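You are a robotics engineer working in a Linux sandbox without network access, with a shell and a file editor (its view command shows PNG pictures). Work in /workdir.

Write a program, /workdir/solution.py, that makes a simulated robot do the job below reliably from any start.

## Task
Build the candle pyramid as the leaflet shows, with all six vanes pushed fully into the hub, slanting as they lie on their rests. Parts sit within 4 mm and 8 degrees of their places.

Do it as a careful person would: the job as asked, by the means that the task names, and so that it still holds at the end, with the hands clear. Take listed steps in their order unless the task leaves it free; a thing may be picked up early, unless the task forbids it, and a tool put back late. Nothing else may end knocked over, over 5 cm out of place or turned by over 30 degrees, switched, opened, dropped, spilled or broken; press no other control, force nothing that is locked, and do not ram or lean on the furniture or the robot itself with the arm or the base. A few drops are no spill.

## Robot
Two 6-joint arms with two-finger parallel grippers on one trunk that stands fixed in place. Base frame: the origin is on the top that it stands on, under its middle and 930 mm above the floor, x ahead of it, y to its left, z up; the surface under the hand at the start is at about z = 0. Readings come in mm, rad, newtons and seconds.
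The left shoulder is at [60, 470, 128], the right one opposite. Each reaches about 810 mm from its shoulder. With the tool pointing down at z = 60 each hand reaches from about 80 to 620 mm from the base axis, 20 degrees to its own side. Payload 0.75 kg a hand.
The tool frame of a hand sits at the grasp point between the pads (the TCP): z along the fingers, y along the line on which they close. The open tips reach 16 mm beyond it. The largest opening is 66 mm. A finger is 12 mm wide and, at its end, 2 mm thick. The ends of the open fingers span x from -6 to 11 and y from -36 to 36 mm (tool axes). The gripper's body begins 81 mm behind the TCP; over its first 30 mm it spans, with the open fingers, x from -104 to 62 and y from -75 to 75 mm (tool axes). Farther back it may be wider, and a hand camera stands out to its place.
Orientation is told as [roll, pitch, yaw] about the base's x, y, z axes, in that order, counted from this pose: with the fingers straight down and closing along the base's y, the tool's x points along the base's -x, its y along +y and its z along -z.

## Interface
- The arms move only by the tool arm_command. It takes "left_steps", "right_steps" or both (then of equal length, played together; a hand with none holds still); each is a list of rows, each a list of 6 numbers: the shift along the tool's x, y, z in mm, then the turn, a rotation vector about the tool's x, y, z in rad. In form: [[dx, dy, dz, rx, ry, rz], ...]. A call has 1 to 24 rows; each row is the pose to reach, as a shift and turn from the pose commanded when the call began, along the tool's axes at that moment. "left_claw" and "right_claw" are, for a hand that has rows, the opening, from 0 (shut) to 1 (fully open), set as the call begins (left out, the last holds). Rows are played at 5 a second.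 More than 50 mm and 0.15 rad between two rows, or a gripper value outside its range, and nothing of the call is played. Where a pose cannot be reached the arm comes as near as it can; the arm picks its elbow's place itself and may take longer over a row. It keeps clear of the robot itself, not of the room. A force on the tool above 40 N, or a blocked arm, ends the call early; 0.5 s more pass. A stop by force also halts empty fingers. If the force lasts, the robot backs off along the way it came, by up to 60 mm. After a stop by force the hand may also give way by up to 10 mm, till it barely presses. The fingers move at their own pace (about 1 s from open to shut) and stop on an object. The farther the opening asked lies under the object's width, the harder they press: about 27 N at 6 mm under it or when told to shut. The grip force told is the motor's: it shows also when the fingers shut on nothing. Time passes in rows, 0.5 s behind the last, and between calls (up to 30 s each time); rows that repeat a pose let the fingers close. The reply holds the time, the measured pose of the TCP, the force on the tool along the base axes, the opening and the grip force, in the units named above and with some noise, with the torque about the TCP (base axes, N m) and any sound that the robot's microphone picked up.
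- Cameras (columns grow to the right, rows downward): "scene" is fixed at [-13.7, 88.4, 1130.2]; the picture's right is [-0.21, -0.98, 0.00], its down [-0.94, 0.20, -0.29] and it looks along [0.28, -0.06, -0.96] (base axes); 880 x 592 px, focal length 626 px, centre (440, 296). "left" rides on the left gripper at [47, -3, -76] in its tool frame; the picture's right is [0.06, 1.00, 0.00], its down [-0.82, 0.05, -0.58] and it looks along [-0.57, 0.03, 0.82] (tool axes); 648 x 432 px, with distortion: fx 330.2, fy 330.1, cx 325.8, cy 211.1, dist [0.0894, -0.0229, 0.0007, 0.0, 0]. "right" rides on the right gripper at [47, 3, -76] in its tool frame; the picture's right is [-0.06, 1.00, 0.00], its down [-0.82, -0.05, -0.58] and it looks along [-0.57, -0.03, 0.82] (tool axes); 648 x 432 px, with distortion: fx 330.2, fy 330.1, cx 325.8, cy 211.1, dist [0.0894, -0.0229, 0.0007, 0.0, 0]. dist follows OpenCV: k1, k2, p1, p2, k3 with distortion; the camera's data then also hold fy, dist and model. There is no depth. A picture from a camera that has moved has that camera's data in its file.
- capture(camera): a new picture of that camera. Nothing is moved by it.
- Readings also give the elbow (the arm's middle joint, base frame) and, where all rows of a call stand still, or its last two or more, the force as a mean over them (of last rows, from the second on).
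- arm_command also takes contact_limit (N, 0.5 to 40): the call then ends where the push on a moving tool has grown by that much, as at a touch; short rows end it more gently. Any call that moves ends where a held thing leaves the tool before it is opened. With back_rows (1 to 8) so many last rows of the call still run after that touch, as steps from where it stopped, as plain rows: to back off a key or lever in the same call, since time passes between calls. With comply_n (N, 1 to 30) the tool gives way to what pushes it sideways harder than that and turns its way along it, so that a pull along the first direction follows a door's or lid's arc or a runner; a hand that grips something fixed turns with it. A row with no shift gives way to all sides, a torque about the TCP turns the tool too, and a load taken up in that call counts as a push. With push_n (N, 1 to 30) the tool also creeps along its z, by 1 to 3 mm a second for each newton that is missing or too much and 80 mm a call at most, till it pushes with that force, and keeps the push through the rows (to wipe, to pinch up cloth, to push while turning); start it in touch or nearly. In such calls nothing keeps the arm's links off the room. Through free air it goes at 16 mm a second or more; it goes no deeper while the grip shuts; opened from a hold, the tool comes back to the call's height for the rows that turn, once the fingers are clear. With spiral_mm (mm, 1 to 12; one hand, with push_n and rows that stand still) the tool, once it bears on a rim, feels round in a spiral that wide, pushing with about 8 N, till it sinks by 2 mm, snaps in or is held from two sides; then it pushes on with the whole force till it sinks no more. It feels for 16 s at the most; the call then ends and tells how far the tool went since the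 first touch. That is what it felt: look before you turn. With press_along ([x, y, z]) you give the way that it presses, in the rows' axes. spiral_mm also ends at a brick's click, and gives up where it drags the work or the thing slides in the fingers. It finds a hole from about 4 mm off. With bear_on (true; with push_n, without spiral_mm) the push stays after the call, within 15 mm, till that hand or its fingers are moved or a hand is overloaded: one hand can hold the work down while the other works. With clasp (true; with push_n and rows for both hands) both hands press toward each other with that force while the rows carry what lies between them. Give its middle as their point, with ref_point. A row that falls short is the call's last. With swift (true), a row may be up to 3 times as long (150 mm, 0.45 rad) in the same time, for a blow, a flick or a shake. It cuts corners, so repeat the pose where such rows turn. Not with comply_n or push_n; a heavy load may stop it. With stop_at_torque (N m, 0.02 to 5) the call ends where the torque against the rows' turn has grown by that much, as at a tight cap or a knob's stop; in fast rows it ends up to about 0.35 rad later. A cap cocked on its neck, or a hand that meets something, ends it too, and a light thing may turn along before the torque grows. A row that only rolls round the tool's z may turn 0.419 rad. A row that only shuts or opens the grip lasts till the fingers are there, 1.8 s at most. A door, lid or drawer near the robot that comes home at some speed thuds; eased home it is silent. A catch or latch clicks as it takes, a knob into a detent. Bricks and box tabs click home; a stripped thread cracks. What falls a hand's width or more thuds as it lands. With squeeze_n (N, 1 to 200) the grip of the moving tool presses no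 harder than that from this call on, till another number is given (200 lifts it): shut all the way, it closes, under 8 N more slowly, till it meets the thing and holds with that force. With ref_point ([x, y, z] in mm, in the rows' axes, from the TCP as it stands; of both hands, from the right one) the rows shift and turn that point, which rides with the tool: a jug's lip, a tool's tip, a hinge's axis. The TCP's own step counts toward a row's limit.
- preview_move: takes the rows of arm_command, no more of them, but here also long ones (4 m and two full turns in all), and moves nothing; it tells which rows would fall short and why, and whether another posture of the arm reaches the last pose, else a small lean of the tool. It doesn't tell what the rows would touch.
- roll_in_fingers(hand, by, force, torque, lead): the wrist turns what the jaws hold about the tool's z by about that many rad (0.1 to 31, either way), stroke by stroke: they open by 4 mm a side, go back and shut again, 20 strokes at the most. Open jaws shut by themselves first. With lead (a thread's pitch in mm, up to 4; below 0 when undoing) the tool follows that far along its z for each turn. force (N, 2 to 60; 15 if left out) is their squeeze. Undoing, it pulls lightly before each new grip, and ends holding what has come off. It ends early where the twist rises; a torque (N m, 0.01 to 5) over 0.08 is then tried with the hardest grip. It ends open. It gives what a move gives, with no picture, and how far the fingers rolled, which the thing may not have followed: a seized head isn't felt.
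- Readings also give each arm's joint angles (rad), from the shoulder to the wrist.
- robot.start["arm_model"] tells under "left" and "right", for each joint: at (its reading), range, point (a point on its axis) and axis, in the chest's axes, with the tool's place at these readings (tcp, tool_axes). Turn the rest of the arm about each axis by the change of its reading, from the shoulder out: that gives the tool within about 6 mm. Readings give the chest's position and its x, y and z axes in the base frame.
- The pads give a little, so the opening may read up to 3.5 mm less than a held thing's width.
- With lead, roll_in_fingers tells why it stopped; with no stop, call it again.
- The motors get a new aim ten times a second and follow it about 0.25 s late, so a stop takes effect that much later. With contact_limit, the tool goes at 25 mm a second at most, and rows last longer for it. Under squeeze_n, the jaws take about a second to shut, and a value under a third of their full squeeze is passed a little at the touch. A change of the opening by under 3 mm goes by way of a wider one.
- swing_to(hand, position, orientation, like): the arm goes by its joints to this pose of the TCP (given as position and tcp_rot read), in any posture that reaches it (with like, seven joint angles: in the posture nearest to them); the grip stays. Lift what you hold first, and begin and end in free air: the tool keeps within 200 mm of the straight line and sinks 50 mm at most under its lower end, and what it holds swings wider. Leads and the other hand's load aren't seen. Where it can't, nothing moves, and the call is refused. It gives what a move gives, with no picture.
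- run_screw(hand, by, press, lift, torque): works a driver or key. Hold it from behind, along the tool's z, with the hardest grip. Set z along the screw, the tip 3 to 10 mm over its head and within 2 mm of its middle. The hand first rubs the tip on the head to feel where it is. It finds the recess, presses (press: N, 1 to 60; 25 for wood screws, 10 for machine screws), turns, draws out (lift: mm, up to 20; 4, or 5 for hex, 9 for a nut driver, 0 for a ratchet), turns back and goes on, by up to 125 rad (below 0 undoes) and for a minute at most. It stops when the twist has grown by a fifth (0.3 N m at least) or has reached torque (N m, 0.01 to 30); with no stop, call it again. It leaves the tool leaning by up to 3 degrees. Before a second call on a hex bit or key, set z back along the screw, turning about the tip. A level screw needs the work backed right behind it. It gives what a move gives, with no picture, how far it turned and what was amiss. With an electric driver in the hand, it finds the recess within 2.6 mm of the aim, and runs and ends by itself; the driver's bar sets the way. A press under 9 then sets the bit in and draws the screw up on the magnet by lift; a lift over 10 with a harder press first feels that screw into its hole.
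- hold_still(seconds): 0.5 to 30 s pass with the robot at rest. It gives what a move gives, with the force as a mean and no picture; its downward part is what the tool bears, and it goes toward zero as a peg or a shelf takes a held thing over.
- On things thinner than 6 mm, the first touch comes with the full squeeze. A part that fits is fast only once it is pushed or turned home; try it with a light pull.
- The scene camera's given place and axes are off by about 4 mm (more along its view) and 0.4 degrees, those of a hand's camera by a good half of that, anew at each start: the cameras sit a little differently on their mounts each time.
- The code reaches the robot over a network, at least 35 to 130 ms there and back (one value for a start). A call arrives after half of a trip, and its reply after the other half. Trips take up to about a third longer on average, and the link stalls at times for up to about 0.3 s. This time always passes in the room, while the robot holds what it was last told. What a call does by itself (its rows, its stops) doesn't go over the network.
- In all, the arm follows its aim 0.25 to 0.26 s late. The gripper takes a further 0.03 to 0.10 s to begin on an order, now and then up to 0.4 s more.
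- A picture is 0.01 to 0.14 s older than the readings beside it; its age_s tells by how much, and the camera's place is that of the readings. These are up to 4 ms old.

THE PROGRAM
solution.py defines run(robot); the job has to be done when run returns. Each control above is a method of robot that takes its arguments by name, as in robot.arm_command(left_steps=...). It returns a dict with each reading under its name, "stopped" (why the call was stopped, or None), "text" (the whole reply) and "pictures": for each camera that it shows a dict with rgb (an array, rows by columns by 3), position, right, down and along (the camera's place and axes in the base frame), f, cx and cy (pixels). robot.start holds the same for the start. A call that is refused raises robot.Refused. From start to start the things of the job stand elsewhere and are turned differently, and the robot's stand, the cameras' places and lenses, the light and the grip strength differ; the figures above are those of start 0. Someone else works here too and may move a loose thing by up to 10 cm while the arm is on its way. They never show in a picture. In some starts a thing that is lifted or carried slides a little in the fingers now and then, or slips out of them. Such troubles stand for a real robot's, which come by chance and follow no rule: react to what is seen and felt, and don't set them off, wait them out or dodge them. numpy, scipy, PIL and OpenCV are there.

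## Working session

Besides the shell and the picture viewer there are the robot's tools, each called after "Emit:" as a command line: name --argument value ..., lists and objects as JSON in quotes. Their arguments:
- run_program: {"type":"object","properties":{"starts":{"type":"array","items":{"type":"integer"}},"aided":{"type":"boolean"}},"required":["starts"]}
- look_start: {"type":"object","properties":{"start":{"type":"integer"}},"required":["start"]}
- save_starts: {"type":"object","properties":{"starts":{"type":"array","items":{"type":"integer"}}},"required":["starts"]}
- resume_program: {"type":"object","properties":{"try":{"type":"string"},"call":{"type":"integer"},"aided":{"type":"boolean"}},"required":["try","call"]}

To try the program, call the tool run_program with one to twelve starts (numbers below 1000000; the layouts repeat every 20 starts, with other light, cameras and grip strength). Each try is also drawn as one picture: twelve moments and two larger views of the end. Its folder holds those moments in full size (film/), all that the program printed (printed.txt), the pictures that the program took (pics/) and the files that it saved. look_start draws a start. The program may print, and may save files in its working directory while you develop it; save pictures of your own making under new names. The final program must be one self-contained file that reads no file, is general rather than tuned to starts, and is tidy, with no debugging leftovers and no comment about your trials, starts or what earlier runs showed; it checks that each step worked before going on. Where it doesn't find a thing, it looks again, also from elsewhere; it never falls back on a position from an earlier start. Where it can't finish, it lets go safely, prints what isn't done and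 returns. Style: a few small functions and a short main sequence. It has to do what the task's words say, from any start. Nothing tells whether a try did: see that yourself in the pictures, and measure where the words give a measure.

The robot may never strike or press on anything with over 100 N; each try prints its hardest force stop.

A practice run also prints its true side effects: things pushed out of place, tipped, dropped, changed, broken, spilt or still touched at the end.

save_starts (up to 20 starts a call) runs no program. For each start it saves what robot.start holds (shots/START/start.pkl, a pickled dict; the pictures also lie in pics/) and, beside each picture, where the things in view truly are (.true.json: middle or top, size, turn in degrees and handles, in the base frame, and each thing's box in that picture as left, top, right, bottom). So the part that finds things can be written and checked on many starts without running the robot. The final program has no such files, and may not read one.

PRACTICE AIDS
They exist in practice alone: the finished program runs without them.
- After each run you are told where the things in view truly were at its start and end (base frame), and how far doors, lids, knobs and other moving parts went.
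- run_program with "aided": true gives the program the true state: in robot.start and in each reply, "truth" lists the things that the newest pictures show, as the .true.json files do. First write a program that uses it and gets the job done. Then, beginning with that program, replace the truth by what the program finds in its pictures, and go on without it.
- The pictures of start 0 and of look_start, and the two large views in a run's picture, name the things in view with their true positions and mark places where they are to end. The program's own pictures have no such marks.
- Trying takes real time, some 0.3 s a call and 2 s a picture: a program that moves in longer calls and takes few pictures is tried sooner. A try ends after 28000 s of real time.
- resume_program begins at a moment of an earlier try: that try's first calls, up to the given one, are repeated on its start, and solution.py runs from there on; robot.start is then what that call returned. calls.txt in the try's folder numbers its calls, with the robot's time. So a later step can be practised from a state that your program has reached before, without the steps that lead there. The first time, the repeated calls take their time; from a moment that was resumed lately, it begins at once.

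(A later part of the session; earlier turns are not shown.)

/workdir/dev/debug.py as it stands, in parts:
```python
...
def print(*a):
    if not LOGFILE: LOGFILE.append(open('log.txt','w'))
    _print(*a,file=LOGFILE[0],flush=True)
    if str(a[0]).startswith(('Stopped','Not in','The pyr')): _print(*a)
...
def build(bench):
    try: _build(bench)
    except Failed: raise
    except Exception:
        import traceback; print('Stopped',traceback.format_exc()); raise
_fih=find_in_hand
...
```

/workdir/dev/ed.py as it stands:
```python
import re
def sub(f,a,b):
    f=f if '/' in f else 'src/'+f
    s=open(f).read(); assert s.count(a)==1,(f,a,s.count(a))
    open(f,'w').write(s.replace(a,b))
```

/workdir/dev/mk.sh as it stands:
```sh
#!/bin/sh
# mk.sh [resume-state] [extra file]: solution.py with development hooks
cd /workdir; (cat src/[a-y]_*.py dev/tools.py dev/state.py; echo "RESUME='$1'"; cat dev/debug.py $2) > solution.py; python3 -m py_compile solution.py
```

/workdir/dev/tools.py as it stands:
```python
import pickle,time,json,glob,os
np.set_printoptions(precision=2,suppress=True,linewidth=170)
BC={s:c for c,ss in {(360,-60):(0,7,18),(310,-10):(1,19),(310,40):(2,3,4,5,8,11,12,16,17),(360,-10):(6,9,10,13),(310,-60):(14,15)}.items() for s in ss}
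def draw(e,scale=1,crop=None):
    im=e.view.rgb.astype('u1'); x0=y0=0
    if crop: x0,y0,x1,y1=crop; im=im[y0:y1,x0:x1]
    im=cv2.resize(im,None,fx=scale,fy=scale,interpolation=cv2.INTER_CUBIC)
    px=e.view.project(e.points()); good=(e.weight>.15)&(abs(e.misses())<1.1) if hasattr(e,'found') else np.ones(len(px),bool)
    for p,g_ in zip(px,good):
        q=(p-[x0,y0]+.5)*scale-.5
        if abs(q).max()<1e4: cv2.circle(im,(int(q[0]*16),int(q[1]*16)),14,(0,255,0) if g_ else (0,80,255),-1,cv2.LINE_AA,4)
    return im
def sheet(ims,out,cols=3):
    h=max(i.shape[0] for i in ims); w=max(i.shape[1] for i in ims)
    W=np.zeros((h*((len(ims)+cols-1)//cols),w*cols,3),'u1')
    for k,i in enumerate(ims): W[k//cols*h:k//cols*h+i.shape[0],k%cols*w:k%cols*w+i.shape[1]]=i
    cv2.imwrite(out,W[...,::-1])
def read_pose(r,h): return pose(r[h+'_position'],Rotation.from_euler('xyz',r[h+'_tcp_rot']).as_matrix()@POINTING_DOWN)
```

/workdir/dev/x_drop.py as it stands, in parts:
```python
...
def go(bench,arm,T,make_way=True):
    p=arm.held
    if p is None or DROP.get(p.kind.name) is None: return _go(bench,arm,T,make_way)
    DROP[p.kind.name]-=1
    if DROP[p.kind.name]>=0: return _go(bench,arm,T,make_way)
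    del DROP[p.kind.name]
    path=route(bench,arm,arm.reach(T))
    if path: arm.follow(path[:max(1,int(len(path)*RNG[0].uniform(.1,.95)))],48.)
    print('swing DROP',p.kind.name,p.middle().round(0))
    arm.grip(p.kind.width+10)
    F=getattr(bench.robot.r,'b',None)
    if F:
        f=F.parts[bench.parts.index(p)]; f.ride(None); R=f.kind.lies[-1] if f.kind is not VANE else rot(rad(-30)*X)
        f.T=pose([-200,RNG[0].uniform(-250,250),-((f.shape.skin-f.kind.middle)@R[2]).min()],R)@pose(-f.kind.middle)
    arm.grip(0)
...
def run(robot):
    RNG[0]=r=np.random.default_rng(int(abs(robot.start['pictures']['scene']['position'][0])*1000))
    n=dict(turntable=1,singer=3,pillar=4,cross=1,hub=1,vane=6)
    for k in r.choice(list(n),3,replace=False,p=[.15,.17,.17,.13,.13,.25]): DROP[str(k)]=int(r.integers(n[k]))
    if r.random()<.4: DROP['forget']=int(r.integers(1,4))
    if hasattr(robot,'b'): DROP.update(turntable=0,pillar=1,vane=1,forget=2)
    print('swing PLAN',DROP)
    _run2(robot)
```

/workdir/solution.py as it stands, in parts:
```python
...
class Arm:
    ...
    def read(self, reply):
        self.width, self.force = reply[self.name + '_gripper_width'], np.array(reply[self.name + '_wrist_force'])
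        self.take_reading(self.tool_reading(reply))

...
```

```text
truly, at the start (base frame, mm): green turntable middle [121.0, 88.0, 79.0], turned -8.0 degrees; carol singer middle [400.0, -253.0, 42.0], turned 32.0 degrees; carol singer middle [399.0, -172.0, 42.0], turned 118.0 degrees; carol singer middle [229.0, -364.0, 30.0], turned -30.0 degrees; turned pillar middle [220.0, 385.0, 81.0], turned -90.0 degrees; turned pillar middle [280.0, 385.0, 81.0], turned -90.0 degrees; turned pillar middle [340.0, 385.0, 81.0], turned -90.0 degrees; turned pillar middle [400.0, 385.0, 81.0], turned -90.0 degrees; roof cross middle [422.0, 255.0, 18.0], turned -45.0 degrees; vane hub middle [385.0, -384.0, 20.0], turned 160.0 degrees; pyramid vane middle [209.0, -145.0, 30.0], turned -91.0 degrees; pyramid vane middle [209.0, -277.0, 30.0], turned -91.0 degrees; pyramid vane middle [279.0, -145.0, 30.0], turned -91.0 degrees; pyramid vane middle [279.0, -277.0, 30.0], turned -91.0 degrees; pyramid vane middle [349.0, -145.0, 30.0], turned -91.0 degrees; pyramid vane middle [349.0, -277.0, 30.0], turned -91.0 degrees
truly, at the end (base frame, mm): green turntable middle [273.0, 61.0, 109.0], turned -3.0 degrees; carol singer middle [400.0, -253.0, 42.0], turned 32.0 degrees; carol singer middle [399.0, -172.0, 42.0], turned 118.0 degrees; carol singer middle [229.0, -364.0, 30.0], turned -30.0 degrees; turned pillar middle [220.0, 385.0, 81.0], turned -90.0 degrees; turned pillar middle [280.0, 385.0, 81.0], turned -90.0 degrees; turned pillar middle [340.0, 385.0, 81.0], turned -90.0 degrees; turned pillar middle [400.0, 385.0, 81.0], turned -90.0 degrees; roof cross middle [422.0, 255.0, 18.0], turned -45.0 degrees; vane hub middle [385.0, -384.0, 20.0], turned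 160.0 degrees; pyramid vane middle [209.0, -145.0, 30.0], turned -91.0 degrees; pyramid vane middle [209.0, -277.0, 30.0], turned -91.0 degrees; pyramid vane middle [279.0, -145.0, 30.0], turned -91.0 degrees; pyramid vane middle [279.0, -277.0, 30.0], turned -91.0 degrees; pyramid vane middle [349.0, -145.0, 30.0], turned -91.0 degrees; pyramid vane middle [349.0, -277.0, 30.0], turned -91.0 degrees
Stopped Traceback (most recent call last):
  File "solution.py", line 2297, in build
    try: _build(bench)
         ~~~~~~^^^^^^^
  File "solution.py", line 2139, in build
    fit_group(bench, group)
    ~~~~~~~~~^^^^^^^^^^^^^^
  File "solution.py", line 2124, in fit_group
    act(bench, part)
    ~~~^^^^^^^^^^^^^
  File "solution.py", line 2284, in fit_part
    save_state(bench,'before %s %d'%(part.kind.name,bench.parts.index(part))); return _fp(bench,part)
                                                                                      ~~~^^^^^^^^^^^^
  File "solution.py", line 1993, in fit_part
    {VANE: VaneInsertion, CROSS: ShaftInsertion, HUB: ShaftInsertion}.get(part.kind, Insertion)(bench, arm, place).run()
    ~~~~~~~~~~~~~~~~~~~~~~~~~~~~~~~~~~~~~~~~~~~~~~~~~~~~~~~~~~~~~~~~~~~~~~~~~~~~~~~~~~~~~~~~~~~~~~~~~~~~~~~~~~~~~~~~~~^^
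  File "solution.py", line 1852, in run
    short = self.push_on(place.shortfall(self.seat, part)[0]) if inside else self.enter()
                                                                             ~~~~~~~~~~^^
  File "solution.py", line 1829, in enter
    go(self.bench, self.arm, self.tool_for(self.lead(32)))
    ~~^^^^^^^^^^^^^^^^^^^^^^^^^^^^^^^^^^^^^^^^^^^^^^^^^^^^
  File "solution.py", line 2340, in go
    f=F.parts[bench.parts.index(p)]; f.ride(None); R=f.kind.lies[-1] if f.kind is not VANE else rot(rad(-30)*X)
      ^^^^^^^
AttributeError: 'function' object has no attribute 'parts'

Stopped: 'function' object has no attribute 'parts'
Not in place: 1 x turntable, 1 x hub, 3 x singer, 4 x pillar, 1 x cross, 6 x vane

start 118: the program ran to its end; ended at 102 s after 58 calls; force stops 0; side effects: none; picture: runs/020_start118/film.png
truly, at the start (base frame, mm): green turntable middle [180.0, 207.0, 84.0], turned -82.0 degrees; carol singer middle [187.0, -94.0, 30.0], turned -14.0 degrees; carol singer middle [457.0, -255.0, 42.0], turned -120.0 degrees; carol singer middle [430.0, -470.0, 30.0], turned 21.0 degrees; turned pillar middle [270.0, 285.0, 81.0], turned -90.0 degrees; turned pillar middle [330.0, 285.0, 81.0], turned -90.0 degrees; turned pillar middle [390.0, 285.0, 81.0], turned -90.0 degrees; turned pillar middle [450.0, 285.0, 81.0], turned -90.0 degrees; roof cross middle [472.0, 155.0, 18.0], turned -45.0 degrees; vane hub middle [261.0, -477.0, 20.0], turned -93.0 degrees; pyramid vane middle [259.0, -245.0, 30.0], turned -91.0 degrees; pyramid vane middle [259.0, -377.0, 30.0], turned -91.0 degrees; pyramid vane middle [329.0, -245.0, 30.0], turned -91.0 degrees; pyramid vane middle [329.0, -377.0, 30.0],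 turned -91.0 degrees; pyramid vane middle [399.0, -245.0, 30.0], turned -91.0 degrees; pyramid vane middle [399.0, -377.0, 30.0], turned -91.0 degrees
truly, at the end (base frame, mm): green turntable middle [352.0, -25.0, 109.0], turned 84.0 degrees; carol singer middle [187.0, -94.0, 30.0], turned -14.0 degrees; carol singer middle [457.0, -255.0, 42.0], turned -120.0 degrees; carol singer middle [430.0, -470.0, 30.0], turned 21.0 degrees; turned pillar middle [270.0, 285.0, 81.0], turned -90.0 degrees; turned pillar middle [330.0, 285.0, 81.0], turned -90.0 degrees; turned pillar middle [390.0, 285.0, 81.0], turned -90.0 degrees; turned pillar middle [450.0, 285.0, 81.0], turned -90.0 degrees; roof cross middle [472.0, 155.0, 18.0], turned -45.0 degrees; vane hub middle [261.0, -477.0, 20.0], turned -93.0 degrees; pyramid vane middle [259.0, -245.0, 30.0], turned -91.0 degrees; pyramid vane middle [259.0, -377.0, 30.0], turned -91.0 degrees; pyramid vane middle [329.0, -245.0, 30.0], turned -91.0 degrees; pyramid vane middle [329.0, -377.0, 30.0], turned -91.0 degrees; pyramid vane middle [399.0, -245.0, 30.0], turned -91.0 degrees; pyramid vane middle [399.0, -377.0, 30.0], turned -91.0 degrees
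Stopped Traceback (most recent call last):
  File "solution.py", line 2297, in build
    try: _build(bench)
         ~~~~~~^^^^^^^
  File "solution.py", line 2139, in build
    fit_group(bench, group)
    ~~~~~~~~~^^^^^^^^^^^^^^
  File "solution.py", line 2124, in fit_group
    act(bench, part)
    ~~~^^^^^^^^^^^^^
  File "solution.py", line 2284, in fit_part
    save_state(bench,'before %s %d'%(part.kind.name,bench.parts.index(part))); return _fp(bench,part)
                                                                                      ~~~^^^^^^^^^^^^
  File "solution.py", line 1993, in fit_part
    {VANE: VaneInsertion, CROSS: ShaftInsertion, HUB: ShaftInsertion}.get(part.kind, Insertion)(bench, arm, place).run()
    ~~~~~~~~~~~~~~~~~~~~~~~~~~~~~~~~~~~~~~~~~~~~~~~~~~~~~~~~~~~~~~~~~~~~~~~~~~~~~~~~~~~~~~~~~~~~~~~~~~~~~~~~~~~~~~~~~~^^
  File "solution.py", line 1852, in run
    short = self.push_on(place.shortfall(self.seat, part)[0]) if inside else self.enter()
                                                                             ~~~~~~~~~~^^
  File "solution.py", line 1829, in enter
    go(self.bench, self.arm, self.tool_for(self.lead(32)))
    ~~^^^^^^^^^^^^^^^^^^^^^^^^^^^^^^^^^^^^^^^^^^^^^^^^^^^^
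  File "solution.py", line 2340, in go
    f=F.parts[bench.parts.index(p)]; f.ride(None); R=f.kind.lies[-1] if f.kind is not VANE else rot(rad(-30)*X)
      ^^^^^^^
AttributeError: 'function' object has no attribute 'parts'

Stopped: 'function' object has no attribute 'parts'
Not in place: 1 x turntable, 1 x hub, 3 x singer, 4 x pillar, 1 x cross, 6 x vane

start 119: the program ran to its end; ended at 97 s after 57 calls; force stops 0; side effects: none; picture: runs/020_start119/film.png
truly, at the start (base frame, mm): green turntable middle [132.0, 205.0, 84.0], turned 42.0 degrees; carol singer middle [111.0, 48.0, 10.0], turned 94.0 degrees; carol singer middle [416.0, -306.0, 42.0], turned -13.0 degrees; carol singer middle [316.0, -418.0, 30.0], turned -140.0 degrees; turned pillar middle [340.0, 335.0, 81.0], turned -90.0 degrees; turned pillar middle [400.0, 335.0, 81.0], turned -90.0 degrees; roof cross middle [422.0, 205.0, 18.0], turned -45.0 degrees; vane hub middle [452.0, -421.0, 20.0], turned -43.0 degrees; pyramid vane middle [209.0, -195.0, 30.0], turned -91.0 degrees; pyramid vane middle [209.0, -327.0, 30.0], turned -91.0 degrees; pyramid vane middle [279.0, -195.0, 30.0], turned -91.0 degrees; pyramid vane middle [279.0, -327.0, 30.0], turned -91.0 degrees; pyramid vane middle [349.0, -195.0, 30.0], turned -91.0 degrees; pyramid vane middle [349.0, -327.0, 30.0], turned -91.0 degrees; pyramid base middle [310.0, -10.0, 27.0], turned -90.0 degrees; pyramid parts board middle [340.0, -10.0, 18.0], turned -90.0 degrees
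truly, at the end (base frame, mm): green turntable middle [199.0, 109.0, 89.0], turned 80.0 degrees; carol singer middle [111.0, 48.0, 10.0], turned 94.0 degrees; carol singer middle [416.0, -306.0, 42.0], turned -13.0 degrees; carol singer middle [316.0, -418.0, 30.0], turned -140.0 degrees; turned pillar middle [220.0, 335.0, 81.0], turned -90.0 degrees; turned pillar middle [280.0, 335.0, 81.0], turned -90.0 degrees; turned pillar middle [340.0, 335.0, 81.0], turned -90.0 degrees; turned pillar middle [400.0, 335.0, 81.0], turned -90.0 degrees; roof cross middle [422.0, 205.0, 18.0], turned -45.0 degrees; vane hub middle [452.0, -421.0, 20.0], turned -43.0 degrees; pyramid vane middle [209.0, -195.0, 30.0], turned -91.0 degrees; pyramid vane middle [209.0, -327.0, 30.0], turned -91.0 degrees; pyramid vane middle [279.0, -195.0, 30.0], turned -91.0 degrees; pyramid vane middle [279.0, -327.0, 30.0], turned -91.0 degrees; pyramid vane middle [349.0, -195.0, 30.0], turned -91.0 degrees; pyramid vane middle [349.0, -327.0, 30.0], turned -91.0 degrees
Stopped Traceback (most recent call last):
  File "solution.py", line 2297, in build
    try: _build(bench)
         ~~~~~~^^^^^^^
  File "solution.py", line 2139, in build
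    fit_group(bench, group)
    ~~~~~~~~~^^^^^^^^^^^^^^
  File "solution.py", line 2124, in fit_group
    act(bench, part)
    ~~~^^^^^^^^^^^^^
  File "solution.py", line 2284, in fit_part
    save_state(bench,'before %s %d'%(part.kind.name,bench.parts.index(part))); return _fp(bench,part)
                                                                                      ~~~^^^^^^^^^^^^
  File "solution.py", line 1993, in fit_part
    {VANE: VaneInsertion, CROSS: ShaftInsertion, HUB: ShaftInsertion}.get(part.kind, Insertion)(bench, arm, place).run()
    ~~~~~~~~~~~~~~~~~~~~~~~~~~~~~~~~~~~~~~~~~~~~~~~~~~~~~~~~~~~~~~~~~~~~~~~~~~~~~~~~~~~~~~~~~~~~~~~~~~~~~~~~~~~~~~~~~~^^
  File "solution.py", line 1852, in run
    short = self.push_on(place.shortfall(self.seat, part)[0]) if inside else self.enter()
                                                                             ~~~~~~~~~~^^
  File "solution.py", line 1829, in enter
    go(self.bench, self.arm, self.tool_for(self.lead(32)))
    ~~^^^^^^^^^^^^^^^^^^^^^^^^^^^^^^^^^^^^^^^^^^^^^^^^^^^^
  File "solution.py", line 2340, in go
    f=F.parts[bench.parts.index(p)]; f.ride(None); R=f.kind.lies[-1] if f.kind is not VANE else rot(rad(-30)*X)
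      ^^^^^^^
AttributeError: 'function' object has no attribute 'parts'

Stopped: 'function' object has no attribute 'parts'
Not in place: 1 x turntable, 1 x hub, 3 x singer, 4 x pillar, 1 x cross, 6 x vane
```

```bash
cd /workdir; export OMP_NUM_THREADS=1; python3 - <<'E'
exec(open('dev/ed.py').read())
sub('dev/x_drop.py',"F=getattr(bench.robot.r,'b',None)","F=bench.robot.r.b if type(bench.robot.r).__name__=='Fake' else None")
sub('dev/x_drop.py',"if hasattr(robot,'b'):","if type(robot).__name__=='Fake':")
sub('dev/debug.py',"print('Stopped',traceback.format_exc())","print('Trace',traceback.format_exc())")
E
dev/mk.sh "" dev/x_drop.py; grep -n "getattr(bench.robot\|hasattr(robot" solution.py
```

```text
(no output)
```

Emit:
run_program --starts '[101,102,104,105,107,109,110,111,114,116,118,119]'

```text
start 101: the program ran to its end; ended at 1245 s after 610 calls; force stops 1, the hardest at 45 N; side effects: none; picture: runs/021_start101/film.png
truly, at the start (base frame, mm): green turntable middle [132.0, 232.0, 84.0], turned 13.0 degrees; carol singer middle [404.0, -155.0, 42.0], turned -1.0 degrees; carol singer middle [398.0, -212.0, 42.0], turned 38.0 degrees; carol singer middle [399.0, -354.0, 42.0], turned -170.0 degrees; turned pillar middle [280.0, 335.0, 81.0], turned -90.0 degrees; turned pillar middle [340.0, 335.0, 81.0], turned -90.0 degrees; turned pillar middle [400.0, 335.0, 81.0], turned -90.0 degrees; roof cross middle [422.0, 205.0, 18.0], turned -45.0 degrees; vane hub middle [443.0, -413.0, 20.0], turned 38.0 degrees; pyramid vane middle [209.0, -195.0, 30.0], turned -91.0 degrees; pyramid vane middle [209.0, -327.0, 30.0], turned -91.0 degrees; pyramid vane middle [279.0, -195.0, 30.0], turned -91.0 degrees; pyramid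 vane middle [279.0, -327.0, 30.0], turned -91.0 degrees; pyramid vane middle [349.0, -195.0, 30.0], turned -91.0 degrees; pyramid vane middle [349.0, -327.0, 30.0], turned -91.0 degrees; pyramid base middle [310.0, -10.0, 27.0], turned -90.0 degrees
truly, at the end (base frame, mm): green turntable middle [310.0, -10.0, 103.0], turned 107.0 degrees; carol singer middle [300.0, 26.0, 69.0], turned 31.0 degrees; carol singer middle [284.0, -38.0, 69.0], turned 85.0 degrees; carol singer middle [347.0, -19.0, 69.0], turned 162.0 degrees; turned pillar middle [370.0, -70.0, 87.0], turned 109.0 degrees; turned pillar middle [370.0, 50.0, 87.0], turned -75.0 degrees; turned pillar middle [250.0, -70.0, 87.0], turned 165.0 degrees; turned pillar middle [250.0, 50.0, 87.0], turned 179.0 degrees; roof cross middle [311.0, -10.0, 148.0], turned 45.0 degrees; vane hub middle [310.0, -10.0, 186.0], turned 54.0 degrees; pyramid vane middle [209.0, -195.0, 30.0], turned -91.0 degrees; pyramid vane middle [209.0, -327.0, 30.0], turned -91.0 degrees; pyramid vane middle [296.0, -166.0, 17.0], turned -10.0 degrees; pyramid vane middle [279.0, -327.0, 30.0], turned -91.0 degrees; pyramid vane middle [247.0, -2.0, 172.0], turned 172.0 degrees; pyramid vane middle [349.0, -327.0, 30.0], turned -91.0 degrees
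Stopped: the vane step could not be finished
Not in place: 5 x vane

start 102: the program ran to its end; ended at 1324 s after 885 calls; force stops 0; side effects: none; picture: runs/021_start102/film.png
truly, at the start (base frame, mm): green turntable middle [119.0, 195.0, 79.0], turned 88.0 degrees; carol singer middle [447.0, -384.0, 10.0], turned -170.0 degrees; carol singer middle [163.0, -229.0, 42.0], turned 7.0 degrees; carol singer middle [407.0, -155.0, 42.0], turned 147.0 degrees; turned pillar middle [220.0, 385.0, 81.0], turned -90.0 degrees; turned pillar middle [280.0, 385.0, 81.0], turned -90.0 degrees; turned pillar middle [340.0, 385.0, 81.0], turned -90.0 degrees; turned pillar middle [400.0, 385.0, 81.0], turned -90.0 degrees; roof cross middle [422.0, 255.0, 18.0], turned -45.0 degrees; vane hub middle [125.0, -308.0, 20.0], turned -45.0 degrees; pyramid vane middle [209.0, -145.0, 30.0], turned -91.0 degrees; pyramid vane middle [209.0, -277.0, 30.0], turned -91.0 degrees; pyramid vane middle [279.0, -145.0, 30.0], turned -91.0 degrees; pyramid vane middle [279.0, -277.0, 30.0], turned -91.0 degrees; pyramid vane middle [349.0, -145.0, 30.0], turned -91.0 degrees; pyramid vane middle [349.0, -277.0, 30.0], turned -91.0 degrees
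truly, at the end (base frame, mm): green turntable middle [310.0, 40.0, 103.0], turned 9.0 degrees; carol singer middle [297.0, 4.0, 69.0], turned -77.0 degrees; carol singer middle [348.0, 46.0, 69.0], turned -76.0 degrees; turned pillar middle [370.0, -20.0, 87.0], turned 0.0 degrees; turned pillar middle [371.0, 100.0, 87.0], turned -165.0 degrees; turned pillar middle [250.0, -20.0, 87.0], turned 166.0 degrees; turned pillar middle [250.0, 100.0, 87.0], turned 165.0 degrees; roof cross middle [310.0, 41.0, 148.0], turned 45.0 degrees; vane hub middle [310.0, 40.0, 186.0], turned -62.0 degrees; pyramid vane middle [374.0, 37.0, 175.0], turned -3.0 degrees; pyramid vane middle [247.0, 44.0, 176.0], turned 176.0 degrees; pyramid vane middle [341.0, -16.0, 175.0], turned -61.0 degrees; pyramid vane middle [282.0, 97.0, 175.0], turned 116.0 degrees; pyramid vane middle [276.0, -13.0, 176.0], turned -123.0 degrees; pyramid vane middle [345.0, 93.0, 175.0], turned 56.0 degrees; long cardboard box middle [340.0, -680.0, 100.0], turned -178.0 degrees
The pyramid is built.

start 104: the program ran to its end; ended at 1066 s after 735 calls; force stops 0; side effects: none; picture: runs/021_start104/film.png
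truly, at the start (base frame, mm): green turntable middle [144.0, 244.0, 84.0], turned 168.0 degrees; carol singer middle [132.0, -100.0, 30.0], turned 87.0 degrees; carol singer middle [310.0, -385.0, 30.0], turned -52.0 degrees; carol singer middle [444.0, -58.0, 42.0], turned -96.0 degrees; turned pillar middle [220.0, 385.0, 81.0], turned -90.0 degrees; turned pillar middle [280.0, 385.0, 81.0], turned -90.0 degrees; turned pillar middle [340.0, 385.0, 81.0], turned -90.0 degrees; turned pillar middle [400.0, 385.0, 81.0], turned -90.0 degrees; roof cross middle [422.0, 255.0, 18.0], turned -45.0 degrees; vane hub middle [442.0, -345.0, 29.0], turned 123.0 degrees; pyramid vane middle [209.0, -145.0, 30.0], turned -91.0 degrees; pyramid vane middle [209.0, -277.0, 30.0], turned -91.0 degrees; pyramid vane middle [279.0, -145.0, 30.0], turned -91.0 degrees; pyramid vane middle [279.0, -277.0, 30.0], turned -91.0 degrees; pyramid vane middle [349.0, -145.0, 30.0], turned -91.0 degrees; pyramid vane middle [349.0, -277.0, 30.0], turned -91.0 degrees
truly, at the end (base frame, mm): green turntable middle [311.0, 40.0, 103.0], turned -105.0 degrees; carol singer middle [347.0, 50.0, 69.0], turned 115.0 degrees; carol singer middle [284.0, 67.0, 69.0], turned 69.0 degrees; carol singer middle [301.0, 3.0, 69.0], turned -66.0 degrees; turned pillar middle [370.0, -20.0, 87.0], turned 0.0 degrees; turned pillar middle [371.0, 100.0, 87.0], turned -165.0 degrees; turned pillar middle [250.0, -20.0, 87.0], turned 165.0 degrees; turned pillar middle [250.0, 100.0, 87.0], turned 60.0 degrees; roof cross middle [311.0, 40.0, 148.0], turned -45.0 degrees; vane hub middle [311.0, 40.0, 186.0], turned -63.0 degrees; pyramid vane middle [346.0, 93.0, 175.0], turned 56.0 degrees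; pyramid vane middle [277.0, -13.0, 176.0], turned -121.0 degrees; pyramid vane middle [374.0, 38.0, 175.0], turned -2.0 degrees; pyramid vane middle [247.0, 45.0, 176.0], turned 176.0 degrees; pyramid vane middle [341.0, -16.0, 175.0], turned -62.0 degrees; pyramid vane middle [283.0, 97.0, 175.0], turned 116.0 degrees
The pyramid is built.

start 105: the program ran to its end; ended at 698 s after 413 calls; force stops 0; side effects: none; picture: runs/021_start105/film.png
truly, at the start (base frame, mm): green turntable middle [111.0, 144.0, 77.0], turned 3.0 degrees; carol singer middle [337.0, -364.0, 30.0], turned -115.0 degrees; carol singer middle [401.0, -191.0, 42.0], turned 87.0 degrees; carol singer middle [445.0, -292.0, 42.0], turned 88.0 degrees; turned pillar middle [220.0, 385.0, 81.0], turned -90.0 degrees; turned pillar middle [280.0, 385.0, 81.0], turned -90.0 degrees; turned pillar middle [340.0, 385.0, 81.0], turned -90.0 degrees; turned pillar middle [400.0, 385.0, 81.0], turned -90.0 degrees; roof cross middle [422.0, 255.0, 18.0], turned -45.0 degrees; vane hub middle [431.0, -375.0, 20.0], turned 76.0 degrees; pyramid vane middle [209.0, -145.0, 30.0], turned -91.0 degrees; pyramid vane middle [209.0, -277.0, 30.0], turned -91.0 degrees; pyramid vane middle [279.0, -145.0, 30.0], turned -91.0 degrees; pyramid vane middle [279.0, -277.0, 30.0], turned -91.0 degrees; pyramid vane middle [349.0, -145.0, 30.0], turned -91.0 degrees; pyramid vane middle [349.0, -277.0, 30.0], turned -91.0 degrees
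truly, at the end (base frame, mm): green turntable middle [310.0, 40.0, 103.0], turned 119.0 degrees; carol singer middle [292.0, 73.0, 69.0], turned 20.0 degrees; carol singer middle [348.0, 39.0, 69.0], turned 57.0 degrees; carol singer middle [290.0, 7.0, 69.0], turned 163.0 degrees; turned pillar middle [370.0, -20.0, 87.0], turned -15.0 degrees; turned pillar middle [370.0, 100.0, 87.0], turned -90.0 degrees; turned pillar middle [250.0, -21.0, 87.0], turned 165.0 degrees; turned pillar middle [250.0, 100.0, 87.0], turned 180.0 degrees; roof cross middle [310.0, 40.0, 148.0], turned -135.0 degrees; vane hub middle [302.0, 8.0, 174.0], turned -128.0 degrees; pyramid vane middle [209.0, -145.0, 30.0], turned -91.0 degrees; pyramid vane middle [209.0, -277.0, 30.0], turned -91.0 degrees; pyramid vane middle [279.0, -145.0, 30.0], turned -91.0 degrees; pyramid vane middle [279.0, -277.0, 30.0], turned -91.0 degrees; pyramid vane middle [349.0, -145.0, 30.0], turned -91.0 degrees; pyramid vane middle [349.0, -277.0, 30.0], turned -91.0 degrees
Stopped: the hub step could not be finished
Not in place: 1 x hub, 6 x vane

start 107: the program ran to its end; ended at 893 s after 509 calls; force stops 0; side effects: none; picture: runs/021_start107/film.png
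truly, at the start (base frame, mm): green turntable middle [290.0, 145.0, 94.0], turned -90.0 degrees; carol singer middle [454.0, -225.0, 42.0], turned 60.0 degrees; carol singer middle [546.0, -248.0, 22.0], turned -90.0 degrees; carol singer middle [465.0, -291.0, 42.0], turned -139.0 degrees; turned pillar middle [270.0, 285.0, 81.0], turned -90.0 degrees; turned pillar middle [330.0, 285.0, 81.0], turned -90.0 degrees; turned pillar middle [390.0, 285.0, 81.0], turned -90.0 degrees; turned pillar middle [450.0, 285.0, 81.0], turned -90.0 degrees; roof cross middle [472.0, 155.0, 18.0], turned -45.0 degrees; vane hub middle [493.0, -476.0, 20.0], turned -100.0 degrees; pyramid vane middle [259.0, -245.0, 30.0], turned -91.0 degrees; pyramid vane middle [259.0, -377.0, 30.0], turned -91.0 degrees; pyramid vane middle [329.0, -245.0, 30.0], turned -91.0 degrees; pyramid vane middle [329.0, -377.0, 30.0], turned -91.0 degrees; pyramid vane middle [399.0, -245.0, 30.0], turned -91.0 degrees; pyramid vane middle [399.0, -377.0, 30.0], turned -91.0 degrees
truly, at the end (base frame, mm): green turntable middle [362.0, -60.0, 103.0], turned -138.0 degrees; carol singer middle [334.0, -85.0, 69.0], turned 102.0 degrees; carol singer middle [398.0, -71.0, 69.0], turned 46.0 degrees; carol singer middle [354.0, -22.0, 69.0], turned -84.0 degrees; turned pillar middle [421.0, 0.0, 87.0], turned 165.0 degrees; turned pillar middle [319.0, -120.0, 42.0], turned -148.0 degrees; turned pillar middle [421.0, -119.0, 87.0], turned -45.0 degrees; turned pillar middle [301.0, 0.0, 87.0], turned -149.0 degrees; roof cross middle [472.0, 155.0, 18.0], turned -45.0 degrees; vane hub middle [493.0, -476.0, 20.0], turned -100.0 degrees; pyramid vane middle [259.0, -245.0, 30.0], turned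 -91.0 degrees; pyramid vane middle [259.0, -377.0, 30.0], turned -91.0 degrees; pyramid vane middle [329.0, -245.0, 30.0], turned -91.0 degrees; pyramid vane middle [329.0, -377.0, 30.0], turned -91.0 degrees; pyramid vane middle [399.0, -245.0, 30.0], turned -91.0 degrees; pyramid vane middle [399.0, -377.0, 30.0], turned -91.0 degrees
Stopped: the pillar step could not be finished
Not in place: 1 x hub, 1 x pillar, 1 x cross, 6 x vane

start 109: the program ran to its end; ended at 782 s after 496 calls; force stops 0; side effects: none; picture: runs/021_start109/film.png
truly, at the start (base frame, mm): green turntable middle [196.0, 208.0, 79.0], turned -111.0 degrees; carol singer middle [505.0, -24.0, 42.0], turned -140.0 degrees; carol singer middle [213.0, -272.0, 42.0], turned -26.0 degrees; carol singer middle [490.0, -260.0, 45.0], turned -90.0 degrees; turned pillar middle [270.0, 335.0, 81.0], turned -90.0 degrees; turned pillar middle [330.0, 335.0, 81.0], turned -90.0 degrees; turned pillar middle [390.0, 335.0, 81.0], turned -90.0 degrees; turned pillar middle [450.0, 335.0, 81.0], turned -90.0 degrees; roof cross middle [472.0, 205.0, 18.0], turned -45.0 degrees; vane hub middle [189.0, -356.0, 26.0], turned 59.0 degrees; pyramid vane middle [259.0, -195.0, 30.0], turned -91.0 degrees; pyramid vane middle [259.0, -327.0, 30.0], turned -91.0 degrees; pyramid vane middle [329.0, -195.0, 30.0], turned -91.0 degrees; pyramid vane middle [329.0, -327.0, 30.0], turned -91.0 degrees; pyramid vane middle [399.0, -195.0, 30.0], turned -91.0 degrees; pyramid vane middle [399.0, -327.0, 30.0], turned -91.0 degrees
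truly, at the end (base frame, mm): green turntable middle [360.0, -10.0, 103.0], turned -18.0 degrees; carol singer middle [396.0, -21.0, 69.0], turned -110.0 degrees; carol singer middle [352.0, 27.0, 69.0], turned 47.0 degrees; carol singer middle [332.0, -36.0, 69.0], turned -18.0 degrees; turned pillar middle [420.0, -70.0, 87.0], turned 0.0 degrees; turned pillar middle [420.0, 50.0, 87.0], turned -61.0 degrees; turned pillar middle [300.0, -70.0, 87.0], turned 165.0 degrees; turned pillar middle [300.0, 50.0, 87.0], turned 165.0 degrees; roof cross middle [360.0, -10.0, 148.0], turned -135.0 degrees; vane hub middle [272.0, -190.0, 29.0], turned -149.0 degrees; pyramid vane middle [242.0, -193.0, 25.0], turned -92.0 degrees; pyramid vane middle [259.0, -327.0, 30.0], turned -91.0 degrees; pyramid vane middle [329.0, -194.0, 30.0], turned -91.0 degrees; pyramid vane middle [329.0, -327.0, 30.0], turned -91.0 degrees; pyramid vane middle [399.0, -195.0, 30.0], turned -91.0 degrees; pyramid vane middle [399.0, -327.0, 30.0], turned -91.0 degrees
Stopped: the hub step could not be finished
Not in place: 1 x hub, 6 x vane

start 110: the program ran to its end; ended at 873 s after 517 calls; force stops 1, the hardest at 40 N; side effects: none; picture: runs/021_start110/film.png
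truly, at the start (base frame, mm): green turntable middle [204.0, 236.0, 84.0], turned -90.0 degrees; carol singer middle [160.0, -168.0, 30.0], turned -38.0 degrees; carol singer middle [492.0, -427.0, 10.0], turned 0.0 degrees; carol singer middle [164.0, -377.0, 10.0], turned 92.0 degrees; turned pillar middle [270.0, 335.0, 81.0], turned -90.0 degrees; turned pillar middle [330.0, 335.0, 81.0], turned -90.0 degrees; turned pillar middle [390.0, 335.0, 81.0], turned -90.0 degrees; turned pillar middle [450.0, 335.0, 81.0], turned -90.0 degrees; roof cross middle [472.0, 205.0, 18.0], turned -45.0 degrees; vane hub middle [490.0, -335.0, 32.0], turned -90.0 degrees; pyramid vane middle [259.0, -195.0, 30.0], turned -91.0 degrees; pyramid vane middle [259.0, -327.0, 30.0], turned -91.0 degrees; pyramid vane middle [329.0, -195.0, 30.0], turned -91.0 degrees; pyramid vane middle [329.0, -327.0, 30.0], turned -91.0 degrees; pyramid vane middle [399.0, -195.0, 30.0], turned -91.0 degrees; pyramid vane middle [399.0, -327.0, 30.0], turned -91.0 degrees
truly, at the end (base frame, mm): green turntable middle [360.0, -10.0, 103.0], turned -18.0 degrees; carol singer middle [352.0, 27.0, 69.0], turned 21.0 degrees; carol singer middle [332.0, -36.0, 69.0], turned 118.0 degrees; turned pillar middle [420.0, -70.0, 87.0], turned -1.0 degrees; turned pillar middle [420.0, 50.0, 87.0], turned -60.0 degrees; turned pillar middle [300.0, -70.0, 87.0], turned 165.0 degrees; turned pillar middle [300.0, 50.0, 87.0], turned -173.0 degrees; roof cross middle [360.0, -9.0, 148.0], turned -135.0 degrees; vane hub middle [389.0, -118.0, 38.0], turned 105.0 degrees; pyramid vane middle [259.0, -195.0, 30.0], turned -91.0 degrees; pyramid vane middle [259.0, -327.0, 30.0], turned -90.0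 degrees; pyramid vane middle [329.0, -195.0, 30.0], turned -91.0 degrees; pyramid vane middle [329.0, -327.0, 30.0], turned -91.0 degrees; pyramid vane middle [399.0, -199.0, 29.0], turned -91.0 degrees; pyramid vane middle [399.0, -327.0, 30.0], turned -91.0 degrees; long cardboard box middle [390.0, -730.0, 100.0], turned -178.0 degrees
Stopped: the hub step could not be finished
Not in place: 1 x hub, 6 x vane

start 111: the program ran to its end; ended at 795 s after 499 calls; force stops 0; side effects: none; picture: runs/021_start111/film.png
truly, at the start (base frame, mm): green turntable middle [145.0, 249.0, 84.0], turned 124.0 degrees; carol singer middle [440.0, -90.0, 45.0], turned -90.0 degrees; carol singer middle [452.0, -43.0, 42.0], turned 15.0 degrees; turned pillar middle [220.0, 385.0, 81.0], turned -90.0 degrees; turned pillar middle [340.0, 385.0, 81.0], turned -90.0 degrees; turned pillar middle [400.0, 385.0, 81.0], turned -90.0 degrees; roof cross middle [422.0, 255.0, 18.0], turned -45.0 degrees; vane hub middle [127.0, -323.0, 20.0], turned -170.0 degrees; pyramid vane middle [209.0, -145.0, 30.0], turned -91.0 degrees; pyramid vane middle [209.0, -277.0, 30.0], turned -91.0 degrees; pyramid vane middle [279.0, -145.0, 30.0], turned -91.0 degrees; pyramid vane middle [279.0, -277.0, 30.0], turned -91.0 degrees; pyramid vane middle [349.0, -145.0, 30.0], turned -91.0 degrees; pyramid vane middle [349.0, -277.0, 30.0], turned -91.0 degrees; pyramid base middle [310.0, 40.0, 27.0], turned -90.0 degrees; pyramid parts board middle [340.0, 40.0, 18.0], turned -90.0 degrees
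truly, at the end (base frame, mm): green turntable middle [310.0, 40.0, 103.0], turned -122.0 degrees; carol singer middle [290.0, 7.0, 69.0], turned 176.0 degrees; turned pillar middle [370.0, -20.0, 87.0], turned 0.0 degrees; turned pillar middle [370.0, 100.0, 87.0], turned -90.0 degrees; turned pillar middle [250.0, -20.0, 87.0], turned 166.0 degrees; turned pillar middle [250.0, 100.0, 87.0], turned -180.0 degrees; roof cross middle [310.0, 40.0, 148.0], turned -45.0 degrees; vane hub middle [130.0, -42.0, 17.0], turned -48.0 degrees; pyramid vane middle [209.0, -145.0, 30.0], turned -91.0 degrees; pyramid vane middle [209.0, -277.0, 30.0], turned -91.0 degrees; pyramid vane middle [279.0, -145.0, 30.0], turned -91.0 degrees; pyramid vane middle [279.0, -277.0, 30.0], turned -91.0 degrees; pyramid vane middle [349.0, -145.0, 30.0], turned -91.0 degrees; pyramid vane middle [349.0, -277.0, 30.0], turned -91.0 degrees; long cardboard box middle [340.0, -680.0, 100.0], turned -178.0 degrees; spare bar lamp middle [128.0, 767.0, 11.0], turned -172.0 degrees
Stopped: the hub step could not be finished
Not in place: 1 x hub, 6 x vane

start 114: the program ran to its end; ended at 1520 s after 447 calls; force stops 0; side effects: none; picture: runs/021_start114/film.png
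truly, at the start (base frame, mm): green turntable middle [141.0, 178.0, 84.0], turned 95.0 degrees; carol singer middle [496.0, -239.0, 22.0], turned -90.0 degrees; carol singer middle [142.0, -201.0, 30.0], turned 10.0 degrees; carol singer middle [496.0, -292.0, 22.0], turned 90.0 degrees; turned pillar middle [220.0, 285.0, 81.0], turned -90.0 degrees; turned pillar middle [280.0, 285.0, 81.0], turned -90.0 degrees; turned pillar middle [340.0, 285.0, 81.0], turned -90.0 degrees; turned pillar middle [400.0, 285.0, 81.0], turned -90.0 degrees; roof cross middle [422.0, 155.0, 18.0], turned -45.0 degrees; vane hub middle [421.0, -468.0, 20.0], turned 41.0 degrees; pyramid vane middle [209.0, -245.0, 30.0], turned -91.0 degrees; pyramid vane middle [209.0, -377.0, 30.0], turned -91.0 degrees; pyramid vane middle [279.0, -245.0, 30.0], turned -91.0 degrees; pyramid vane middle [279.0, -377.0, 30.0], turned -91.0 degrees; pyramid vane middle [349.0, -245.0, 30.0], turned -91.0 degrees; pyramid vane middle [349.0, -377.0, 30.0], turned -91.0 degrees
truly, at the end (base frame, mm): green turntable middle [309.0, -60.0, 103.0], turned 109.0 degrees; carol singer middle [297.0, -24.0, 69.0], turned -146.0 degrees; carol singer middle [284.0, -89.0, 69.0], turned 48.0 degrees; carol singer middle [347.0, -68.0, 69.0], turned 100.0 degrees; turned pillar middle [370.0, -121.0, 87.0], turned 165.0 degrees; turned pillar middle [370.0, -1.0, 87.0], turned 180.0 degrees; turned pillar middle [251.0, -215.0, 22.0], turned 0.0 degrees; turned pillar middle [400.0, 285.0, 81.0], turned -90.0 degrees; roof cross middle [422.0, 155.0, 18.0], turned -45.0 degrees; vane hub middle [421.0, -468.0, 20.0], turned 41.0 degrees; pyramid vane middle [208.0, -255.0, 29.0], turned -92.0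 degrees; pyramid vane middle [209.0, -377.0, 30.0], turned -91.0 degrees; pyramid vane middle [279.0, -245.0, 30.0], turned -91.0 degrees; pyramid vane middle [279.0, -377.0, 30.0], turned -91.0 degrees; pyramid vane middle [349.0, -245.0, 30.0], turned -91.0 degrees; pyramid vane middle [349.0, -377.0, 30.0], turned -91.0 degrees
Stopped: the pillar step could not be finished
Not in place: 1 x hub, 2 x pillar, 1 x cross, 6 x vane

start 116: the program ran to its end; ended at 849 s after 550 calls; force stops 0; side effects: none; picture: runs/021_start116/film.png
truly, at the start (base frame, mm): green turntable middle [121.0, 88.0, 79.0], turned -8.0 degrees; carol singer middle [400.0, -253.0, 42.0], turned 32.0 degrees; carol singer middle [399.0, -172.0, 42.0], turned 118.0 degrees; carol singer middle [229.0, -364.0, 30.0], turned -30.0 degrees; turned pillar middle [220.0, 385.0, 81.0], turned -90.0 degrees; turned pillar middle [280.0, 385.0, 81.0], turned -90.0 degrees; turned pillar middle [340.0, 385.0, 81.0], turned -90.0 degrees; turned pillar middle [400.0, 385.0, 81.0], turned -90.0 degrees; roof cross middle [422.0, 255.0, 18.0], turned -45.0 degrees; vane hub middle [385.0, -384.0, 20.0], turned 160.0 degrees; pyramid vane middle [209.0, -145.0, 30.0], turned -91.0 degrees; pyramid vane middle [209.0, -277.0, 30.0], turned -91.0 degrees; pyramid vane middle [279.0, -145.0, 30.0], turned -91.0 degrees; pyramid vane middle [279.0, -277.0, 30.0], turned -91.0 degrees; pyramid vane middle [349.0, -145.0, 30.0], turned -91.0 degrees; pyramid vane middle [349.0, -277.0, 30.0], turned -91.0 degrees
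truly, at the end (base frame, mm): green turntable middle [310.0, 40.0, 103.0], turned 15.0 degrees; carol singer middle [300.0, 4.0, 69.0], turned 108.0 degrees; carol singer middle [283.0, 67.0, 69.0], turned -152.0 degrees; carol singer middle [347.0, 50.0, 69.0], turned -63.0 degrees; turned pillar middle [370.0, -20.0, 87.0], turned 0.0 degrees; turned pillar middle [364.0, 105.0, 88.0], turned -164.0 degrees; turned pillar middle [250.0, -21.0, 87.0], turned 165.0 degrees; turned pillar middle [250.0, 100.0, 87.0], turned 165.0 degrees; roof cross middle [384.0, 96.0, 93.0], turned -92.0 degrees; vane hub middle [385.0, -384.0, 20.0], turned 160.0 degrees; pyramid vane middle [209.0, -145.0, 30.0], turned -91.0 degrees; pyramid vane middle [209.0, -277.0, 30.0], turned -91.0 degrees; pyramid vane middle [279.0, -145.0, 30.0], turned -91.0 degrees; pyramid vane middle [279.0, -277.0, 30.0], turned -91.0 degrees; pyramid vane middle [349.0, -145.0, 30.0], turned -91.0 degrees; pyramid vane middle [349.0, -277.0, 30.0], turned -91.0 degrees
Stopped: the cross step could not be finished
Not in place: 1 x hub, 1 x cross, 6 x vane

start 118: the program ran to its end; ended at 756 s after 511 calls; force stops 0; side effects: none; picture: runs/021_start118/film.png
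truly, at the start (base frame, mm): green turntable middle [180.0, 207.0, 84.0], turned -82.0 degrees; carol singer middle [187.0, -94.0, 30.0], turned -14.0 degrees; carol singer middle [457.0, -255.0, 42.0], turned -120.0 degrees; carol singer middle [430.0, -470.0, 30.0], turned 21.0 degrees; turned pillar middle [270.0, 285.0, 81.0], turned -90.0 degrees; turned pillar middle [330.0, 285.0, 81.0], turned -90.0 degrees; turned pillar middle [390.0, 285.0, 81.0], turned -90.0 degrees; turned pillar middle [450.0, 285.0, 81.0], turned -90.0 degrees; roof cross middle [472.0, 155.0, 18.0], turned -45.0 degrees; vane hub middle [261.0, -477.0, 20.0], turned -93.0 degrees; pyramid vane middle [259.0, -245.0, 30.0], turned -91.0 degrees; pyramid vane middle [259.0, -377.0, 30.0], turned -91.0 degrees; pyramid vane middle [329.0, -245.0, 30.0], turned -91.0 degrees; pyramid vane middle [329.0, -377.0, 30.0], turned -91.0 degrees; pyramid vane middle [399.0, -245.0, 30.0], turned -91.0 degrees; pyramid vane middle [399.0, -377.0, 30.0], turned -91.0 degrees
truly, at the end (base frame, mm): green turntable middle [360.0, -61.0, 103.0], turned 104.0 degrees; carol singer middle [351.0, -24.0, 69.0], turned 14.0 degrees; carol singer middle [333.0, -87.0, 69.0], turned -61.0 degrees; carol singer middle [397.0, -71.0, 69.0], turned 8.0 degrees; turned pillar middle [274.0, 73.0, 22.0], turned 65.0 degrees; turned pillar middle [421.0, 0.0, 87.0], turned -60.0 degrees; turned pillar middle [300.0, -121.0, 87.0], turned -45.0 degrees; turned pillar middle [300.0, 0.0, 87.0], turned -164.0 degrees; roof cross middle [472.0, 155.0, 18.0], turned -45.0 degrees; vane hub middle [261.0, -477.0, 20.0], turned -93.0 degrees; pyramid vane middle [259.0, -245.0, 30.0], turned -91.0 degrees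; pyramid vane middle [259.0, -377.0, 30.0], turned -91.0 degrees; pyramid vane middle [329.0, -245.0, 30.0], turned -91.0 degrees; pyramid vane middle [329.0, -377.0, 30.0], turned -91.0 degrees; pyramid vane middle [399.0, -245.0, 30.0], turned -91.0 degrees; pyramid vane middle [399.0, -377.0, 30.0], turned -91.0 degrees
Stopped: the pillar step could not be finished
Not in place: 1 x hub, 1 x pillar, 1 x cross, 6 x vane

start 119: the program ran to its end; ended at 1170 s after 806 calls; force stops 0; side effects: none; picture: runs/021_start119/film.png
truly, at the start (base frame, mm): green turntable middle [132.0, 205.0, 84.0], turned 42.0 degrees; carol singer middle [111.0, 48.0, 10.0], turned 94.0 degrees; carol singer middle [416.0, -306.0, 42.0], turned -13.0 degrees; carol singer middle [316.0, -418.0, 30.0], turned -140.0 degrees; turned pillar middle [340.0, 335.0, 81.0], turned -90.0 degrees; turned pillar middle [400.0, 335.0, 81.0], turned -90.0 degrees; roof cross middle [422.0, 205.0, 18.0], turned -45.0 degrees; vane hub middle [452.0, -421.0, 20.0], turned -43.0 degrees; pyramid vane middle [209.0, -195.0, 30.0], turned -91.0 degrees; pyramid vane middle [209.0, -327.0, 30.0], turned -91.0 degrees; pyramid vane middle [279.0, -195.0, 30.0], turned -91.0 degrees; pyramid vane middle [279.0, -327.0, 30.0], turned -91.0 degrees; pyramid vane middle [349.0, -195.0, 30.0], turned -91.0 degrees; pyramid vane middle [349.0, -327.0, 30.0], turned -91.0 degrees; pyramid base middle [310.0, -10.0, 27.0], turned -90.0 degrees; pyramid parts board middle [340.0, -10.0, 18.0], turned -90.0 degrees
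truly, at the end (base frame, mm): green turntable middle [311.0, -10.0, 103.0], turned 128.0 degrees; carol singer middle [287.0, 20.0, 69.0], turned 47.0 degrees; carol singer middle [348.0, -5.0, 69.0], turned -53.0 degrees; carol singer middle [297.0, -46.0, 69.0], turned -149.0 degrees; turned pillar middle [370.0, -71.0, 87.0], turned 1.0 degrees; turned pillar middle [371.0, 50.0, 87.0], turned -75.0 degrees; turned pillar middle [250.0, -70.0, 87.0], turned 138.0 degrees; turned pillar middle [250.0, 50.0, 87.0], turned -150.0 degrees; roof cross middle [310.0, -10.0, 148.0], turned -45.0 degrees; vane hub middle [311.0, -10.0, 186.0], turned 101.0 degrees; pyramid vane middle [359.0, 31.0, 175.0], turned 40.0 degrees; pyramid vane middle [263.0, -51.0, 176.0], turned -140.0 degrees; pyramid vane middle [372.0, -30.0, 175.0], turned -18.0 degrees; pyramid vane middle [251.0, 11.0, 176.0], turned 160.0 degrees; pyramid vane middle [325.0, -72.0, 175.0], turned -77.0 degrees; pyramid vane middle [300.0, 53.0, 175.0], turned 100.0 degrees
The pyramid is built.
```

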